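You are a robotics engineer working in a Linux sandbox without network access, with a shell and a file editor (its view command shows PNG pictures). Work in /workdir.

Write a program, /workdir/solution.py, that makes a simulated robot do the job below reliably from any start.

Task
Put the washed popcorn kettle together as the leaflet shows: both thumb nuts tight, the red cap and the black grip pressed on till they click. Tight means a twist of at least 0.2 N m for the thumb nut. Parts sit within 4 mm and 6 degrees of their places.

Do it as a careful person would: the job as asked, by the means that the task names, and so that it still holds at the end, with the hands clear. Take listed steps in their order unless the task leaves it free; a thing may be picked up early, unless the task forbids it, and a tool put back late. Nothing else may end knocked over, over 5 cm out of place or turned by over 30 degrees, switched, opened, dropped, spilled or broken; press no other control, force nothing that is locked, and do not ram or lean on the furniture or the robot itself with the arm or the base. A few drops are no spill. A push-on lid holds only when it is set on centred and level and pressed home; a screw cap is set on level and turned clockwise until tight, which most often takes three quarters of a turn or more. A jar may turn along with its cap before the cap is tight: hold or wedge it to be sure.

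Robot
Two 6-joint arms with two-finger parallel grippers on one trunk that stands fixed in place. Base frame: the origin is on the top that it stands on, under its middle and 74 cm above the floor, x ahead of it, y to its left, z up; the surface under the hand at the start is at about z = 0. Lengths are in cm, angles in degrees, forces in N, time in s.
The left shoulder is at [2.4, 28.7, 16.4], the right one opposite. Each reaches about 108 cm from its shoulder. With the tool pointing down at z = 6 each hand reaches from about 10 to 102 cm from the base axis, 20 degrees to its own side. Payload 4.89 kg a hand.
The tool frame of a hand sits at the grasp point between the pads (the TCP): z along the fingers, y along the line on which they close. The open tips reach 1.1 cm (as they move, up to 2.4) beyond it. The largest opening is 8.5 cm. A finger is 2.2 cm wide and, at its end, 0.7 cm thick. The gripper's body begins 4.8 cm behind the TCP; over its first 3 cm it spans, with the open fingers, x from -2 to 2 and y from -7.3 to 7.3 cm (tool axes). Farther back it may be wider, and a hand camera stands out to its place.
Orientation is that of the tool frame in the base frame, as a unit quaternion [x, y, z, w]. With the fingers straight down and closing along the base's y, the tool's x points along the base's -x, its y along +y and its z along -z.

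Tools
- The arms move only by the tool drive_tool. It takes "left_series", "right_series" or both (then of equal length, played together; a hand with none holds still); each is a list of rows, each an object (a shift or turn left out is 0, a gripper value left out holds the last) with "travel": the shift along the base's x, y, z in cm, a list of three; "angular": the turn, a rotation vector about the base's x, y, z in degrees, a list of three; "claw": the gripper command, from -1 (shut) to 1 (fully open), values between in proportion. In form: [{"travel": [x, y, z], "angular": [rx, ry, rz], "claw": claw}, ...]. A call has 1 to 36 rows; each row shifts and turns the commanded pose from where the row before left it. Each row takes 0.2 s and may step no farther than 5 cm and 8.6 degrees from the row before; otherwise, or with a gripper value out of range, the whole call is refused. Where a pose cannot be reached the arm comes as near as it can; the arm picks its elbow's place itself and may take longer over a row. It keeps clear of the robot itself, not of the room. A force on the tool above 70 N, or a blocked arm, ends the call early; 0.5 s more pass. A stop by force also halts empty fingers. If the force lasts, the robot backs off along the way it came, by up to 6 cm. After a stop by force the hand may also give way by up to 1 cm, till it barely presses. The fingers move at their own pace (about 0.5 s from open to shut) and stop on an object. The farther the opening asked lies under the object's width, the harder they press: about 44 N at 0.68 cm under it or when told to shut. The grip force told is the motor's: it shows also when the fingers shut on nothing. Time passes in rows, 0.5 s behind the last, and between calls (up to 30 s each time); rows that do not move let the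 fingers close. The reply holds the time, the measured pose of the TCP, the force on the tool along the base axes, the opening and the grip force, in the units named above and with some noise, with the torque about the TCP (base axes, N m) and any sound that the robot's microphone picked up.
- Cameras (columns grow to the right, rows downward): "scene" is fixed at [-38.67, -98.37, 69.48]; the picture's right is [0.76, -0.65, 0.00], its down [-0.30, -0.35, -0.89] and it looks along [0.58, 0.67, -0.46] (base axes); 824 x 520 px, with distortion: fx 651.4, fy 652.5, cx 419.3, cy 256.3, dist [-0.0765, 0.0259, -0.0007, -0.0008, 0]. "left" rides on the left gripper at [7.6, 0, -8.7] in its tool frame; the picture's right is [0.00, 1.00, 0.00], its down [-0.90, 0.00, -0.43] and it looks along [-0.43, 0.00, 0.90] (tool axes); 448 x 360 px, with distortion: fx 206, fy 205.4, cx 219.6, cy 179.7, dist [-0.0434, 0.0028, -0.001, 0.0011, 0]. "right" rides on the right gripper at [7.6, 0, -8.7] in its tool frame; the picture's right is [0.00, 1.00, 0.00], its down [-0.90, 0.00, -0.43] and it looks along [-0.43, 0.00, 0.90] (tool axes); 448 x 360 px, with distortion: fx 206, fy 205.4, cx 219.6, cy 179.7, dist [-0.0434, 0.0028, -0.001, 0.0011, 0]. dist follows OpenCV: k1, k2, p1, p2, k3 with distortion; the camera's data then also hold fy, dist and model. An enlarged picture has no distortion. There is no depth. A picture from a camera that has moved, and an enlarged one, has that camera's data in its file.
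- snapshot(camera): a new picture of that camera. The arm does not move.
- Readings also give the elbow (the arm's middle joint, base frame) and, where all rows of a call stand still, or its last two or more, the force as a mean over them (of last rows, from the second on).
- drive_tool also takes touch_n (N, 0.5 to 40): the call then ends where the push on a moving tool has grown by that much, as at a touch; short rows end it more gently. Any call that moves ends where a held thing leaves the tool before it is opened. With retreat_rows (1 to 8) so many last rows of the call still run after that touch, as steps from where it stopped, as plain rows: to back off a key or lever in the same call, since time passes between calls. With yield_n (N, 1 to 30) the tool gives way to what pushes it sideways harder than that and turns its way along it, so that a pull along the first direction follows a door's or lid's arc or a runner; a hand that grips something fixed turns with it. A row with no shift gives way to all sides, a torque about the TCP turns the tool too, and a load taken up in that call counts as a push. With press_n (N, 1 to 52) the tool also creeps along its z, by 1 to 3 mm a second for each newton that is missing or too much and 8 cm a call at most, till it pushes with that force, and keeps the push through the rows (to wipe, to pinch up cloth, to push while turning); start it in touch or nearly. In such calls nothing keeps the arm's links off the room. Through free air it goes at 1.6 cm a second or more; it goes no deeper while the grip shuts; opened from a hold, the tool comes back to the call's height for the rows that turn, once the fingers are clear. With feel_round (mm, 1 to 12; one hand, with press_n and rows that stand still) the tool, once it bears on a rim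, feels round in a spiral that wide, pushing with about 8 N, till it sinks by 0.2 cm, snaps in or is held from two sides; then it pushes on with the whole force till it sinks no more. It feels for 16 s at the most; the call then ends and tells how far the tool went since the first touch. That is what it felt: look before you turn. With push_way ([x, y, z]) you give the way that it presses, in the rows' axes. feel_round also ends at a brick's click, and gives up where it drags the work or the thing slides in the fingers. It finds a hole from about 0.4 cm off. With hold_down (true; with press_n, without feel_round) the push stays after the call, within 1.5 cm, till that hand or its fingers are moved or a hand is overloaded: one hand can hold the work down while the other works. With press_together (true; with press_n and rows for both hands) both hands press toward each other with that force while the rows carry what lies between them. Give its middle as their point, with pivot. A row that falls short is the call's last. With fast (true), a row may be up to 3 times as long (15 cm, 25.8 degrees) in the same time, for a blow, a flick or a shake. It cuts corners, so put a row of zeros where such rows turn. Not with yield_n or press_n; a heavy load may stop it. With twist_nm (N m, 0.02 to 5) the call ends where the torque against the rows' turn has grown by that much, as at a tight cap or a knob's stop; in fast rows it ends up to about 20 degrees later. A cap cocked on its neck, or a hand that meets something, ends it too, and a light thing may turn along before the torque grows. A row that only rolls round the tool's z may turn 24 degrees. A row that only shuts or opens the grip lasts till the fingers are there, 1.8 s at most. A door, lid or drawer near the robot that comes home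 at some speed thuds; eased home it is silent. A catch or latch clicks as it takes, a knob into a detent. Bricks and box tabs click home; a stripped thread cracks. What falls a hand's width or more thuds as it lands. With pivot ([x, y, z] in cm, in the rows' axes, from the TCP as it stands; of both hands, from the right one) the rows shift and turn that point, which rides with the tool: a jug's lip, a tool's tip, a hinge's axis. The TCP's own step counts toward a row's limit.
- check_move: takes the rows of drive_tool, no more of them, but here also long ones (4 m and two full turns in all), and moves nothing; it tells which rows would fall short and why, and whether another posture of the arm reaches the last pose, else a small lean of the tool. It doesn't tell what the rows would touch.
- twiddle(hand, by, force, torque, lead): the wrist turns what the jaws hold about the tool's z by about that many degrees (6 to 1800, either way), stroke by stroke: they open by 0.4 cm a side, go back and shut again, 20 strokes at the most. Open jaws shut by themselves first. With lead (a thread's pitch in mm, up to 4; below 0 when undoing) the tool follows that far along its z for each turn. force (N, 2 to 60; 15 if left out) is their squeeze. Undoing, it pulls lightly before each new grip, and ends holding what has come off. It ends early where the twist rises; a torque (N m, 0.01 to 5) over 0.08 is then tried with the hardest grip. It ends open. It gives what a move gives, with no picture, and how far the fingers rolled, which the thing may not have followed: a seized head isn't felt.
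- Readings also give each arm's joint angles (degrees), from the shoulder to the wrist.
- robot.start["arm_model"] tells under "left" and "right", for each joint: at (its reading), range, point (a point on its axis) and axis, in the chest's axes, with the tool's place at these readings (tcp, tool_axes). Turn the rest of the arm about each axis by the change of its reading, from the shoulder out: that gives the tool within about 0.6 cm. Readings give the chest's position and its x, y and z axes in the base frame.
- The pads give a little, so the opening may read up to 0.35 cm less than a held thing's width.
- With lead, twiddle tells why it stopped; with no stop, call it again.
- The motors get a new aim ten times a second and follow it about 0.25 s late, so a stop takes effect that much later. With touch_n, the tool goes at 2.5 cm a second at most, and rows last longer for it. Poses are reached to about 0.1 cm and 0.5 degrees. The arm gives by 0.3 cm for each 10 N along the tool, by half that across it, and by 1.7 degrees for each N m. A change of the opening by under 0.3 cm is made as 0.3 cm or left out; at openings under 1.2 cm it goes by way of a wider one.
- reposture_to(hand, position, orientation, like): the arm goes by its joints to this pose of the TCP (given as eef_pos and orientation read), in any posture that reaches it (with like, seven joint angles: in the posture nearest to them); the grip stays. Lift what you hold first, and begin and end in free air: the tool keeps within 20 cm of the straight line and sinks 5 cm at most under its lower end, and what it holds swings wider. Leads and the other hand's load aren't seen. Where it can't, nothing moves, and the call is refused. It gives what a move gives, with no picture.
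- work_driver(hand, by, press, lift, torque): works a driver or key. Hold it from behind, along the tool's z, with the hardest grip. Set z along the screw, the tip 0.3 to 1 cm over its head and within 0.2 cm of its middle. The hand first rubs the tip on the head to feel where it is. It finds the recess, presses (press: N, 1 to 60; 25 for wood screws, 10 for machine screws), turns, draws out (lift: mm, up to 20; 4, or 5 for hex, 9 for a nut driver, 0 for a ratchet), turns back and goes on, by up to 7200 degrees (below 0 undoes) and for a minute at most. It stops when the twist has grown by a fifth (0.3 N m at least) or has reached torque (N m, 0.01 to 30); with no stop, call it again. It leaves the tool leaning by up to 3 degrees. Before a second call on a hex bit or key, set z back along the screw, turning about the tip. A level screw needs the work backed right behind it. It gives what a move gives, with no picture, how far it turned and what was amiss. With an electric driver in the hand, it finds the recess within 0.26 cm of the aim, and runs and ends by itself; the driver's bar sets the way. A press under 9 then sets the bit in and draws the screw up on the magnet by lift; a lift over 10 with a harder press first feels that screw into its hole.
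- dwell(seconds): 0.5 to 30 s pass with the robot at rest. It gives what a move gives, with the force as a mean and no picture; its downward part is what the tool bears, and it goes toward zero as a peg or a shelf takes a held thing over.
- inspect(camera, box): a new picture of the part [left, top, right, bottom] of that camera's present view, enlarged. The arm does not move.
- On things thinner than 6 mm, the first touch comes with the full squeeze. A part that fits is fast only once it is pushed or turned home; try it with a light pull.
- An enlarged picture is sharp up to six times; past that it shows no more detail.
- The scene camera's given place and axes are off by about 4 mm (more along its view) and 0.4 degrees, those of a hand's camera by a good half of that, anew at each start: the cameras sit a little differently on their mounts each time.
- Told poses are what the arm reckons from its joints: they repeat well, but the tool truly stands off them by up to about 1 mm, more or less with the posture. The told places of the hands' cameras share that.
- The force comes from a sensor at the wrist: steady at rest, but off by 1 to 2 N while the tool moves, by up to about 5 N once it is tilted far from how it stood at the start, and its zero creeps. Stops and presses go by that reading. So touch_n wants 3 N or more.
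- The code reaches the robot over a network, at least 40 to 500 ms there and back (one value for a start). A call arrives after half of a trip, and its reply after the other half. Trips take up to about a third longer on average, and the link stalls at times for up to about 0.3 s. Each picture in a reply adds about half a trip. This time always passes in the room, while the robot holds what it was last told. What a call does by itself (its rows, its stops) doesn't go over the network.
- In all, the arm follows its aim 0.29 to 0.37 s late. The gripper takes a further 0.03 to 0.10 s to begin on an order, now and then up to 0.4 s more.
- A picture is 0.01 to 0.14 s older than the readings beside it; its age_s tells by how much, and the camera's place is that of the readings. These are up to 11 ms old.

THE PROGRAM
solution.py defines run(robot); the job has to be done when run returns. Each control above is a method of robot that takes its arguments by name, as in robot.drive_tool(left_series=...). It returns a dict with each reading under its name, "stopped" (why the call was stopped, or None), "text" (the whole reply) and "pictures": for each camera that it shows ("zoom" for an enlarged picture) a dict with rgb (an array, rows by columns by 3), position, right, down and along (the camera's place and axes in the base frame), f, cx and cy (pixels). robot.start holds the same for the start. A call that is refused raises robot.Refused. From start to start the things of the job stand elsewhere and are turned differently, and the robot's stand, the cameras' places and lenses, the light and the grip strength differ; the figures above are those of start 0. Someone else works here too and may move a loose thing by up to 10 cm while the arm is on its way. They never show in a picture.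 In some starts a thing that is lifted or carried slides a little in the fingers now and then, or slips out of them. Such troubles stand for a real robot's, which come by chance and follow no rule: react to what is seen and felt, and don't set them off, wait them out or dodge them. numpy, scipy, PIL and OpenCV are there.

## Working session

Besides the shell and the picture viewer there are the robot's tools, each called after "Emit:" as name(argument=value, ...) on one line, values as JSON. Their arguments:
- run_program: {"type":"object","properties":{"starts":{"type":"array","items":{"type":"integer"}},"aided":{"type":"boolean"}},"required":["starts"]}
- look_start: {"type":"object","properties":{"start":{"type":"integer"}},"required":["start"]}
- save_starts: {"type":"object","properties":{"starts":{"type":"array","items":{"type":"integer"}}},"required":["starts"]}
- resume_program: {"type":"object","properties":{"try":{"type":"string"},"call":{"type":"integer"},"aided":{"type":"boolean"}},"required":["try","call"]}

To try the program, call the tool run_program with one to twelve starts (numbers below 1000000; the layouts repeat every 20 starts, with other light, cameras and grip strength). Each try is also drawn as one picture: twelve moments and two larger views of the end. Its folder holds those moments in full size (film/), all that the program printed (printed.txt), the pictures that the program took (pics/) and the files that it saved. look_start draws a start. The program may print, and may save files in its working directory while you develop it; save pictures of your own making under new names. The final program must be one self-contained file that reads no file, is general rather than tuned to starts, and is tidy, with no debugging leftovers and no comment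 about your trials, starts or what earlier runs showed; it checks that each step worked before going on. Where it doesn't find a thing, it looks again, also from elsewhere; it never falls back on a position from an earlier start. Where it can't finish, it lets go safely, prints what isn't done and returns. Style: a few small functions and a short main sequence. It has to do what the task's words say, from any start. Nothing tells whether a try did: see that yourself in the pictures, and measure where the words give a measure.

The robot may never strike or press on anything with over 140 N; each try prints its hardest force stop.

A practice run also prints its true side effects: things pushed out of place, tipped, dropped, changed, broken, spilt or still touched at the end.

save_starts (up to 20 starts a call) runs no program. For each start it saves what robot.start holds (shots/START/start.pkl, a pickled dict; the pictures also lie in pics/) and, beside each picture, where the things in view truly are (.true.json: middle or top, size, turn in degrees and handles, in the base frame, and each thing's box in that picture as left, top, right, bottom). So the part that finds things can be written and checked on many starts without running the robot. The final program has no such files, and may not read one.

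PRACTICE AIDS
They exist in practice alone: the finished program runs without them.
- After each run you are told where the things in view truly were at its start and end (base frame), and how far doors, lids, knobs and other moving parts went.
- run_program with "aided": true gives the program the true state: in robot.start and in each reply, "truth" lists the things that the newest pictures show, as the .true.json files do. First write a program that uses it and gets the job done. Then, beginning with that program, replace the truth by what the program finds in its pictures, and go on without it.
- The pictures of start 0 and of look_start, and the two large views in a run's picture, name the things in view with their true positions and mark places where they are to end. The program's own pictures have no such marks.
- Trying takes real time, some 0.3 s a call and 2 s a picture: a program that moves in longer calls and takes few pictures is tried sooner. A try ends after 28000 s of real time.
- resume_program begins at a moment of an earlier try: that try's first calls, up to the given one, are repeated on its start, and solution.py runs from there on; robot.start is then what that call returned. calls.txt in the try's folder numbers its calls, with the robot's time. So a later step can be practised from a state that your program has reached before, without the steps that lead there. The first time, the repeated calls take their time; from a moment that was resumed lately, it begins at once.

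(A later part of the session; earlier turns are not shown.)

Emit:
run_program(starts=[219,220,221,222,223,224,225,226,227,228,229,230])

```text
start 219: the program ran to its end; ended at 1324 s after 667 calls; force stops 0; side effects: none; picture: runs/056_start219/film.png
truly, at the start (base frame, cm): inner pot middle [58.2, 18.6, 4.1], turned 31.0 degrees; stirrer middle [26.3, -26.2, 6.3], turned -95.0 degrees; crossbar middle [46.1, -30.4, 1.7], turned -91.0 degrees; spacer middle [10.3, -20.7, 0.8], turned 175.0 degrees; half lid middle [19.6, 20.2, 1.5], turned 94.0 degrees; spacer middle [15.1, -7.5, 0.8], turned 76.0 degrees; half lid middle [36.8, 22.9, 1.5], turned -90.0 degrees; thumb nut middle [31.6, -40.5, 0.8], turned -121.0 degrees; thumb nut middle [42.0, -45.5, 0.8], turned -107.0 degrees; handle grip middle [37.1, 38.9, 1.3], turned -88.0 degrees; kettle leaflet middle [63.6, -34.2, 13.3], turned -90.0 degrees; decaf pod carton middle [85.5, -24.0, 5.0], turned 95.0 degrees; lungo pod carton middle [85.5, -35.0, 5.0], turned 88.0 degrees; wooden rest middle [46.1, -30.4, 0.7], turned -91.0 degrees
truly, at the end (base frame, cm): inner pot middle [35.0, -2.1, 6.3], turned -14.0 degrees; stirrer middle [34.9, -2.1, 8.8], turned -91.0 degrees; crossbar middle [34.9, -2.1, 10.8], turned 90.0 degrees; half lid middle [39.9, -2.1, 11.2], turned 90.0 degrees; spacer middle [34.9, -12.4, 9.8], turned 93.0 degrees; half lid middle [29.9, -2.1, 11.2], turned -91.0 degrees; shaft bush middle [34.9, -2.1, 11.8], turned -101.0 degrees; drive gear middle [34.9, -2.1, 13.3], turned 179.0 degrees; thumb nut middle [34.9, -12.4, 11.8], turned 127.0 degrees; thumb nut middle [34.9, 8.4, 11.8], turned -69.0 degrees; shaft cap middle [34.9, -2.1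, 15.0], turned -18.0 degrees; handle grip middle [21.9, -2.0, 10.4], turned 7.0 degrees
drive gear: the fingers did not get it
drive gear: it is not where it was seen
black grip: it sits askew
The kettle is put together.

start 220: the program ran to its end; ended at 1266 s after 631 calls; force stops 0; side effects: none; picture: runs/056_start220/film.png
truly, at the start (base frame, cm): inner pot middle [54.0, 12.7, 4.1], turned -177.0 degrees; stirrer middle [29.0, -25.0, 6.3], turned -65.0 degrees; crossbar middle [46.3, -32.7, 1.7], turned -91.0 degrees; spacer middle [34.2, -45.7, 0.8], turned 179.0 degrees; half lid middle [21.1, 32.3, 1.5], turned -81.0 degrees; spacer middle [17.4, -18.5, 0.8], turned 4.0 degrees; half lid middle [36.2, 25.0, 1.5], turned -83.0 degrees; shaft bush middle [36.5, -39.2, 0.7], turned 169.0 degrees; drive gear middle [35.5, 45.9, 0.8], turned 143.0 degrees; thumb nut middle [26.9, -37.7, 0.8], turned -99.0 degrees; shaft cap middle [28.6, -46.0, 0.9], turned 119.0 degrees; handle grip middle [15.3, 5.6, 1.3], turned 49.0 degrees; kettle leaflet middle [62.4, -26.1, 13.3], turned -92.0 degrees; wooden rest middle [46.3, -32.7, 0.7], turned -91.0 degrees; kettle shell middle [32.2, -2.0, 6.2], turned -90.0 degrees; pod stand leaflet middle [88.6, 27.0, 13.3], turned 90.0 degrees
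truly, at the end (base frame, cm): inner pot middle [35.0, -2.1, 6.3], turned 124.0 degrees; stirrer middle [34.9, -2.1, 8.8], turned -90.0 degrees; crossbar middle [34.9, -2.1, 10.8], turned 90.0 degrees; half lid middle [30.0, -2.0, 11.2], turned -90.0 degrees; spacer middle [34.8, -12.4, 9.8], turned -27.0 degrees; half lid middle [39.9, -2.1, 11.2], turned 89.0 degrees; shaft bush middle [34.9, -2.1, 11.8], turned 67.0 degrees; drive gear middle [34.9, -2.1, 13.3], turned 180.0 degrees; thumb nut middle [35.0, 8.4, 11.8], turned 164.0 degrees; thumb nut middle [34.9, -12.4, 11.8], turned 179.0 degrees; shaft cap middle [34.9, -2.1, 15.0], turned 44.0 degrees; handle grip middle [21.9, -2.0, 10.3], turned 73.0 degrees
inner pot: the left arm did not get there: stopped in row 6 (left hand): the held thing left the tool; the commanded pose is now the measured one
inner pot: it could not be lifted
The kettle is put together.

start 221: the program ran to its end; ended at 1265 s after 598 calls; force stops 0; side effects: none; picture: runs/056_start221/film.png
truly, at the start (base frame, cm): inner pot middle [54.5, 17.1, 4.1], turned -172.0 degrees; stirrer middle [29.0, -30.0, 6.3], turned -65.0 degrees; crossbar middle [46.2, -32.3, 1.7], turned -111.0 degrees; spacer middle [10.9, -18.2, 0.8], turned 79.0 degrees; half lid middle [4.4, 16.9, 1.5], turned 112.0 degrees; spacer middle [14.5, -22.3, 0.8], turned 140.0 degrees; half lid middle [21.2, 15.7, 1.5], turned -49.0 degrees; shaft bush middle [38.5, -47.0, 0.7], turned -174.0 degrees; drive gear middle [40.3, 43.0, 0.8], turned 79.0 degrees; thumb nut middle [45.7, -54.6, 0.8], turned -97.0 degrees; shaft cap middle [20.2, -44.7, 0.9], turned -143.0 degrees; handle grip middle [25.5, 36.6, 1.3], turned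 -111.0 degrees; kettle leaflet middle [63.9, -34.0, 13.3], turned -90.0 degrees; wooden rest middle [46.2, -32.3, 0.7], turned -111.0 degrees; kettle shell middle [32.2, -7.0, 6.2], turned -90.0 degrees; decaf pod carton middle [85.5, -29.0, 5.0], turned 95.0 degrees
truly, at the end (base frame, cm): inner pot middle [35.0, -7.0, 6.3], turned 159.0 degrees; stirrer middle [35.0, -7.0, 8.8], turned -90.0 degrees; crossbar middle [34.9, -7.0, 10.8], turned -90.0 degrees; spacer middle [35.0, 3.4, 9.8], turned 19.0 degrees; half lid middle [30.0, -6.9, 11.2], turned -90.0 degrees; spacer middle [35.0, -17.4, 9.8], turned 20.0 degrees; half lid middle [40.0, -6.9, 11.2], turned 90.0 degrees; drive gear middle [35.0, -7.0, 13.3], turned -180.0 degrees; thumb nut middle [35.0, 3.4, 11.8], turned -46.0 degrees; thumb nut middle [34.9, -17.4, 11.8], turned -1.0 degrees; shaft cap middle [35.0, -7.0, 15.0], turned 142.0 degrees; handle grip middle [21.9, -7.0, 10.3], turned -76.0 degrees
The kettle is put together.

start 222: the program ran to its end; ended at 1108 s after 589 calls; force stops 0; side effects: none; picture: runs/056_start222/film.png
truly, at the start (base frame, cm): inner pot middle [53.8, 26.6, 4.1], turned 84.0 degrees; stirrer middle [24.5, -26.9, 6.3], turned -11.0 degrees; crossbar middle [44.9, -22.3, 1.7], turned -85.0 degrees; spacer middle [4.2, -26.2, 0.8], turned 118.0 degrees; half lid middle [33.6, 24.7, 1.5], turned 99.0 degrees; spacer middle [37.3, -26.2, 0.8], turned -18.0 degrees; half lid middle [43.1, 43.2, 1.5], turned 164.0 degrees; shaft bush middle [22.7, -46.8, 0.7], turned 66.0 degrees; drive gear middle [22.6, 48.4, 0.8], turned 87.0 degrees; thumb nut middle [28.3, -40.5, 0.8], turned -166.0 degrees; thumb nut middle [33.2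, -11.9, 0.8], turned -82.0 degrees; shaft cap middle [33.8, -42.3, 0.9], turned 128.0 degrees; handle grip middle [11.0, 12.7, 1.3], turned 116.0 degrees; kettle shell middle [32.2, 3.0, 6.2], turned -90.0 degrees
truly, at the end (base frame, cm): inner pot middle [35.0, 2.9, 6.3], turned 128.0 degrees; stirrer middle [35.0, 3.0, 8.8], turned 0.0 degrees; crossbar middle [35.0, 3.0, 10.8], turned -90.0 degrees; half lid middle [39.8, 3.0, 11.2], turned 89.0 degrees; spacer middle [35.1, 13.4, 9.8], turned 51.0 degrees; half lid middle [30.0, 3.0, 11.2], turned -90.0 degrees; drive gear middle [35.0, 3.0, 13.3], turned 89.0 degrees; thumb nut middle [35.0, 13.4, 11.8], turned 83.0 degrees; thumb nut middle [34.9, -7.4, 11.8], turned -76.0 degrees; shaft cap middle [35.0, 3.0, 15.0], turned 53.0 degrees; handle grip middle [22.0, 3.1, 10.3], turned -60.0 degrees
The kettle is put together.

start 223: the program ran to its end; ended at 1203 s after 631 calls; force stops 0; side effects: none; picture: runs/056_start223/film.png
truly, at the start (base frame, cm): inner pot middle [57.3, 24.3, 4.1], turned 98.0 degrees; stirrer middle [23.9, -18.9, 6.3], turned 85.0 degrees; crossbar middle [43.1, -25.6, 1.7], turned -88.0 degrees; spacer middle [24.4, -42.7, 0.8], turned -16.0 degrees; half lid middle [20.9, 29.9, 1.5], turned -162.0 degrees; spacer middle [8.9, -8.9, 0.8], turned -145.0 degrees; half lid middle [41.2, 30.4, 1.5], turned 95.0 degrees; shaft bush middle [13.9, -28.0, 0.7], turned -172.0 degrees; drive gear middle [19.4, 40.6, 0.8], turned -165.0 degrees; thumb nut middle [35.7, -22.0, 0.8], turned 146.0 degrees; thumb nut middle [28.6, -41.4, 0.8], turned -169.0 degrees; shaft cap middle [33.0, -36.4, 0.9], turned -129.0 degrees; handle grip middle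 [36.6, 45.7, 1.3], turned -61.0 degrees; kettle leaflet middle [62.5, -26.8, 13.3], turned -95.0 degrees; wooden rest middle [43.1, -25.6, 0.7], turned -88.0 degrees; kettle shell middle [32.2, 3.0, 6.2], turned -90.0 degrees
truly, at the end (base frame, cm): inner pot middle [35.0, 3.0, 6.3], turned 128.0 degrees; stirrer middle [35.0, 3.0, 8.8], turned 90.0 degrees; crossbar middle [35.0, 3.0, 10.8], turned -90.0 degrees; spacer middle [34.9, 13.4, 9.8], turned -138.0 degrees; half lid middle [39.9, 3.0, 11.2], turned 90.0 degrees; spacer middle [35.0, -7.3, 9.8], turned -129.0 degrees; half lid middle [30.0, 3.0, 11.2], turned -90.0 degrees; shaft bush middle [35.0, 3.0, 11.8], turned 69.0 degrees; drive gear middle [35.0, 3.1, 13.3], turned -89.0 degrees; thumb nut middle [35.0, -7.4, 11.8], turned 158.0 degrees; thumb nut middle [35.0, 13.4, 11.8], turned 94.0 degrees; shaft cap middle [35.0, 3.0, 15.0], turned 142.0 degrees; handle grip middle [22.0, 3.0, 10.3], turned 60.0 degrees
The kettle is put together.

start 224: the program ran to its end; ended at 1444 s after 609 calls; force stops 0; side effects: none; picture: runs/056_start224/film.png
truly, at the start (base frame, cm): inner pot middle [54.1, 20.8, 4.1], turned 141.0 degrees; stirrer middle [21.6, -35.1, 6.3], turned 9.0 degrees; crossbar middle [48.5, -36.2, 1.7], turned -95.0 degrees; spacer middle [17.6, -4.4, 0.8], turned 107.0 degrees; half lid middle [11.3, 22.7, 1.5], turned 65.0 degrees; spacer middle [33.9, -25.4, 0.8], turned 61.0 degrees; half lid middle [35.1, 22.4, 1.5], turned -73.0 degrees; drive gear middle [38.3, 37.1, 0.8], turned 131.0 degrees; thumb nut middle [5.2, -8.8, 0.8], turned 55.0 degrees; thumb nut middle [27.7, -47.4, 0.8], turned 71.0 degrees; shaft cap middle [33.4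, -38.9, 0.9], turned 30.0 degrees; handle grip middle [23.7, 17.1, 1.3], turned 20.0 degrees; kettle leaflet middle [63.9, -34.0, 13.3], turned -90.0 degrees; wooden rest middle [48.5, -36.2, 0.7], turned -95.0 degrees; ristretto pod carton middle [85.5, -51.0, 5.0], turned 93.0 degrees
truly, at the end (base frame, cm): inner pot middle [35.0, -7.1, 6.3], turned 96.0 degrees; crossbar middle [35.0, -7.0, 10.8], turned 90.0 degrees; spacer middle [35.0, -17.5, 9.8], turned -40.0 degrees; half lid middle [30.0, -7.1, 11.2], turned -90.0 degrees; half lid middle [39.9, -7.1, 11.2], turned 90.0 degrees; drive gear middle [35.0, -7.0, 13.3], turned 180.0 degrees; thumb nut middle [34.9, -17.4, 11.8], turned -15.0 degrees; thumb nut middle [35.0, 3.4, 11.8], turned -9.0 degrees; shaft cap middle [35.0, -7.1, 15.0], turned -75.0 degrees; handle grip middle [22.0, -7.0, 10.3], turned 60.0 degrees
spacer: the fingers did not get it
spacer: it is not where it was seen
The kettle is put together.

start 225: the program ran to its end; ended at 1136 s after 605 calls; force stops 0; side effects: none; picture: runs/056_start225/film.png
truly, at the start (base frame, cm): inner pot middle [55.8, 8.1, 4.1], turned -80.0 degrees; stirrer middle [22.0, -41.2, 6.3], turned 166.0 degrees; crossbar middle [40.3, -29.9, 1.7], turned -90.0 degrees; spacer middle [45.7, -46.4, 0.8], turned -165.0 degrees; half lid middle [7.3, 27.2, 1.5], turned -155.0 degrees; spacer middle [20.7, -27.3, 0.8], turned 98.0 degrees; half lid middle [27.3, 20.8, 1.5], turned -79.0 degrees; drive gear middle [40.0, 31.9, 0.8], turned 169.0 degrees; thumb nut middle [28.2, -27.3, 0.8], turned -11.0 degrees; shaft cap middle [42.0, -8.0, 0.9], turned 80.0 degrees; handle grip middle [20.0, 39.1, 1.3], turned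 -20.0 degrees; kettle leaflet middle [59.7, -24.8, 13.3], turned -90.0 degrees; wooden rest middle [40.3, -29.9, 0.7], turned -90.0 degrees; lungo pod carton middle [80.5, -35.0, 5.0], turned 88.0 degrees; pod stand leaflet middle [83.6, 27.0, 13.3], turned 90.0 degrees; decaf pod carton middle [80.5, -24.0, 5.0], turned 95.0 degrees
truly, at the end (base frame, cm): inner pot middle [29.9, -2.0, 6.3], turned -110.0 degrees; stirrer middle [30.0, -2.0, 8.8], turned 89.0 degrees; crossbar middle [30.0, -2.0, 10.8], turned 90.0 degrees; half lid middle [34.9, -2.0, 11.2], turned 90.0 degrees; spacer middle [29.9, -12.3, 9.8], turned -6.0 degrees; half lid middle [24.9, -2.0, 11.2], turned -90.0 degrees; drive gear middle [30.0, -2.0, 13.3], turned 179.0 degrees; thumb nut middle [29.9, -12.4, 11.8], turned -139.0 degrees; thumb nut middle [30.0, 8.4, 11.8], turned -49.0 degrees; shaft cap middle [30.0, -2.0, 15.0], turned 81.0 degrees; handle grip middle [17.0, -2.0, 10.3], turned 78.0 degrees
The kettle is put together.

start 226: the program ran to its end; ended at 1309 s after 640 calls; force stops 0; side effects: none; picture: runs/056_start226/film.png
truly, at the start (base frame, cm): inner pot middle [61.8, 17.5, 4.1], turned 23.0 degrees; stirrer middle [26.0, -34.1, 6.3], turned 100.0 degrees; crossbar middle [43.9, -36.0, 1.7], turned -82.0 degrees; spacer middle [37.8, -46.7, 0.8], turned -157.0 degrees; half lid middle [3.2, 14.2, 1.5], turned -160.0 degrees; spacer middle [50.5, -50.3, 0.8], turned 14.0 degrees; half lid middle [41.5, 20.1, 1.5], turned -64.0 degrees; shaft bush middle [18.2, -48.7, 0.7], turned -83.0 degrees; drive gear middle [35.2, 35.5, 0.8], turned -50.0 degrees; thumb nut middle [55.1, -7.6, 0.8], turned 10.0 degrees; thumb nut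 middle [27.3, -49.0, 0.8], turned 21.0 degrees; shaft cap middle [38.3, -52.1, 0.9], turned 164.0 degrees; handle grip middle [25.3, 33.0, 1.3], turned 69.0 degrees; pod stand leaflet middle [88.6, 22.0, 13.3], turned 90.0 degrees
truly, at the end (base frame, cm): inner pot middle [35.0, -7.0, 6.3], turned -22.0 degrees; stirrer middle [35.0, -7.0, 8.8], turned 0.0 degrees; crossbar middle [35.0, -7.0, 10.8], turned 90.0 degrees; half lid middle [30.0, -7.0, 11.2], turned -91.0 degrees; spacer middle [35.0, -17.4, 9.8], turned 141.0 degrees; half lid middle [39.9, -7.0, 11.2], turned 90.0 degrees; drive gear middle [35.0, -7.1, 13.3], turned 0.0 degrees; thumb nut middle [34.9, -17.4, 11.8], turned -43.0 degrees; thumb nut middle [35.0, 3.4, 11.8], turned -62.0 degrees; shaft cap middle [35.0, -7.0, 15.0], turned 89.0 degrees; handle grip middle [22.0, -7.0, 10.3], turned 60.0 degrees
spacer: the fingers did not get it
spacer: it is not where it was seen
half lid: the left arm did not get there: stopped in row 12 (left hand): the held thing left the tool; the commanded pose is now the measured one
The kettle is put together.

start 227: the program ran to its end; ended at 1202 s after 634 calls; force stops 0; side effects: none; picture: runs/056_start227/film.png
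truly, at the start (base frame, cm): inner pot middle [59.1, 24.4, 4.1], turned -125.0 degrees; stirrer middle [22.6, -18.4, 6.3], turned -87.0 degrees; crossbar middle [45.4, -28.2, 1.7], turned -87.0 degrees; spacer middle [35.4, -37.7, 0.8], turned -130.0 degrees; half lid middle [14.1, 27.7, 1.5], turned 90.0 degrees; spacer middle [12.1, -29.6, 0.8], turned -26.0 degrees; half lid middle [29.1, 20.6, 1.5], turned -4.0 degrees; shaft bush middle [49.7, -0.5, 0.7], turned -166.0 degrees; drive gear middle [31.7, 34.0, 0.8], turned 36.0 degrees; thumb nut middle [37.6, -20.0, 0.8], turned 40.0 degrees; thumb nut middle [26.7, -43.0, 0.8], turned 102.0 degrees; shaft cap middle [32.8, -25.9, 0.9], turned -69.0 degrees; handle grip middle [37.6, 45.3, 1.3], turned 72.0 degrees; kettle leaflet middle [63.2, -16.6, 13.3], turned -89.0 degrees; wooden rest middle [45.4, -28.2, 0.7], turned -87.0 degrees; pod stand leaflet middle [88.6, 32.0, 13.3], turned 90.0 degrees
truly, at the end (base frame, cm): inner pot middle [34.9, 3.0, 6.3], turned -94.0 degrees; stirrer middle [34.9, 3.0, 8.8], turned -91.0 degrees; crossbar middle [34.9, 2.9, 10.8], turned 90.0 degrees; spacer middle [35.0, 13.3, 9.8], turned -92.0 degrees; half lid middle [39.8, 2.9, 11.2], turned 89.0 degrees; spacer middle [34.9, -7.5, 9.8], turned -159.0 degrees; half lid middle [30.0, 2.9, 11.2], turned -90.0 degrees; shaft bush middle [34.9, 3.0, 11.8], turned -146.0 degrees; drive gear middle [34.9, 3.0, 13.3], turned 89.0 degrees; thumb nut middle [35.0, 13.3, 11.8], turned 45.0 degrees; thumb nut middle [34.9, -7.5, 11.8], turned 19.0 degrees; shaft cap middle [34.9, 3.0, 15.0], turned 6.0 degrees; handle grip middle [21.9, 3.0, 10.3], turned 60.0 degrees
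spacer: the fingers did not get it
spacer: it is not where it was seen
The kettle is put together.

start 228: the program ran to its end; ended at 1446 s after 754 calls; force stops 0; side effects: none; picture: runs/056_start228/film.png
truly, at the start (base frame, cm): inner pot middle [48.5, 30.1, 4.1], turned 115.0 degrees; stirrer middle [21.4, -31.9, 6.3], turned 179.0 degrees; crossbar middle [40.9, -22.3, 1.7], turned -72.0 degrees; spacer middle [9.7, -8.9, 0.8], turned -36.0 degrees; half lid middle [6.5, 16.9, 1.5], turned 9.0 degrees; spacer middle [47.9, -47.4, 0.8], turned -11.0 degrees; half lid middle [28.4, 25.8, 1.5], turned -88.0 degrees; shaft bush middle [45.0, -37.2, 0.7], turned -151.0 degrees; drive gear middle [22.7, 48.0, 0.8], turned 117.0 degrees; thumb nut middle [25.7, -42.9, 0.8], turned -88.0 degrees; thumb nut middle [28.9, -14.2, 0.8], turned -129.0 degrees; shaft cap middle [49.6, -27.9, 0.9], turned 57.0 degrees; handle grip middle [47.6, 47.9, 1.3], turned -175.0 degrees; kettle leaflet middle [63.8, -27.1, 13.3], turned -88.0 degrees; kettle shell middle [32.2, 3.0, 6.2], turned -90.0 degrees; wooden rest middle [40.9, -22.3, 0.7], turned -72.0 degrees
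truly, at the end (base frame, cm): inner pot middle [35.0, 2.9, 6.3], turned 114.0 degrees; stirrer middle [35.0, 2.9, 8.8], turned 90.0 degrees; crossbar middle [35.0, 3.0, 10.8], turned 90.0 degrees; spacer middle [35.0, -7.5, 9.8], turned -21.0 degrees; half lid middle [40.0, 2.9, 11.2], turned 89.0 degrees; half lid middle [30.1, 3.0, 11.2], turned -90.0 degrees; shaft bush middle [35.0, 2.9, 11.8], turned -76.0 degrees; drive gear middle [35.0, 2.9, 13.3], turned 0.0 degrees; thumb nut middle [34.9, -7.4, 11.8], turned -171.0 degrees; thumb nut middle [35.0, 13.4, 11.8], turned -83.0 degrees; shaft cap middle [35.0, 2.9, 15.0], turned 55.0 degrees; handle grip middle [22.0, 3.0, 10.3], turned 46.0 degrees
crossbar: the right arm did not get there: stopped in row 5 (right hand): the held thing left the tool; the commanded pose is now the measured one
thumb nut: the fingers did not get it
thumb nut: it is not where it was seen
red cap: it is not where it was seen
The kettle is put together.

start 229: the program ran to its end; ended at 1278 s after 618 calls; force stops 0; side effects: none; picture: runs/056_start229/film.png
truly, at the start (base frame, cm): inner pot middle [57.2, 29.1, 4.1], turned 157.0 degrees; stirrer middle [26.1, -21.1, 6.3], turned -111.0 degrees; crossbar middle [42.7, -27.2, 1.7], turned -89.0 degrees; spacer middle [40.4, -47.4, 0.8], turned -99.0 degrees; half lid middle [15.5, 22.9, 1.5], turned 156.0 degrees; spacer middle [36.4, -39.9, 0.8], turned -59.0 degrees; half lid middle [31.0, 25.8, 1.5], turned -89.0 degrees; shaft bush middle [47.3, -37.9, 0.7], turned -118.0 degrees; drive gear middle [39.9, 42.6, 0.8], turned -13.0 degrees; thumb nut middle [22.4, -38.8, 0.8], turned 158.0 degrees; thumb nut middle [11.9, -21.1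, 0.8], turned -155.0 degrees; shaft cap middle [29.9, -45.5, 0.9], turned -42.0 degrees; handle grip middle [41.2, 53.5, 1.3], turned -123.0 degrees; kettle leaflet middle [63.9, -24.0, 13.3], turned -90.0 degrees; wooden rest middle [42.7, -27.2, 0.7], turned -89.0 degrees; pod stand leaflet middle [88.6, 32.0, 13.3], turned 90.0 degrees
truly, at the end (base frame, cm): inner pot middle [35.0, 2.9, 6.3], turned 142.0 degrees; stirrer middle [35.0, 2.9, 8.8], turned -90.0 degrees; crossbar middle [34.9, 3.0, 10.8], turned -90.0 degrees; spacer middle [34.9, -7.5, 9.8], turned 7.0 degrees; half lid middle [40.0, 2.9, 11.2], turned 90.0 degrees; spacer middle [35.0, 13.3, 9.8], turned -163.0 degrees; half lid middle [30.1, 3.0, 11.2], turned -90.0 degrees; shaft bush middle [35.0, 2.9, 11.8], turned -74.0 degrees; drive gear middle [35.0, 2.9, 13.3], turned -90.0 degrees; thumb nut middle [35.0, 13.4, 11.8], turned 61.0 degrees; thumb nut middle [34.9, -7.4, 11.8], turned 77.0 degrees; shaft cap middle [35.0, 2.9, 15.0], turned -102.0 degrees; handle grip middle [22.0, 3.0, 10.3], turned 10.0 degrees
The kettle is put together.

start 230: the program ran to its end; ended at 1320 s after 602 calls; force stops 0; side effects: none; picture: runs/056_start230/film.png
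truly, at the start (base frame, cm): inner pot middle [55.3, 20.6, 4.1], turned 62.0 degrees; stirrer middle [29.6, -30.8, 6.3], turned -75.0 degrees; crossbar middle [46.5, -32.4, 1.7], turned -74.0 degrees; spacer middle [16.8, -24.4, 0.8], turned 92.0 degrees; half lid middle [10.3, 11.9, 1.5], turned 168.0 degrees; spacer middle [9.8, -31.4, 0.8], turned 27.0 degrees; half lid middle [29.6, 15.2, 1.5], turned -62.0 degrees; shaft bush middle [42.6, -60.9, 0.7], turned 167.0 degrees; drive gear middle [24.6, 35.0, 0.8], turned 49.0 degrees; thumb nut middle [26.6, -56.9, 0.8], turned -151.0 degrees; thumb nut middle [42.8, -51.6, 0.8], turned 98.0 degrees; handle grip middle [38.2, 28.4, 1.3], turned -150.0 degrees; kettle shell middle [32.2, -7.0, 6.2], turned -90.0 degrees; pod stand leaflet middle [88.6, 22.0, 13.3], turned 90.0 degrees
truly, at the end (base frame, cm): inner pot middle [35.0, -7.0, 6.3], turned 106.0 degrees; stirrer middle [35.0, -7.0, 8.8], turned -90.0 degrees; crossbar middle [34.9, -7.0, 10.8], turned 90.0 degrees; spacer middle [35.0, 3.4, 9.8], turned -28.0 degrees; half lid middle [39.9, -7.0, 11.2], turned 90.0 degrees; spacer middle [34.9, -17.5, 9.8], turned -79.0 degrees; half lid middle [29.9, -7.0, 11.2], turned -90.0 degrees; drive gear middle [35.0, -7.0, 13.3], turned 90.0 degrees; thumb nut middle [34.9, -17.4, 11.8], turned 112.0 degrees; thumb nut middle [35.0, 3.4, 11.8], turned 122.0 degrees; shaft cap middle [35.0, -7.0, 15.0], turned 22.0 degrees; handle grip middle [22.0, -7.0, 10.3], turned 61.0 degrees
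inner pot: the fingers did not get it
inner pot: it is not where it was seen
The kettle is put together.
```

```bash
cd /workdir && md5sum solution.py && wc solution.py && ls && ls src
```

```text
cdd551443dfe3cc233fc991d08a6d66c  solution.py
 1505  9560 73236 solution.py
build.py
dev.py
devr.py
devs.py
devv.py
ed.py
exp
kin.py
layouts.json
lib0.py
mklay.py
mock.py
mock2.py
mock3.py
mock4.py
mont.py
offline.py
pics
runs
shots
solution.py
src
src_old
start0
sumr.sh
a_base.py
b_body.py
c_vision.py
d_parts.py
e_finding.py
f_arm.py
g_looking.py
h_hands.py
i_steps.py
```

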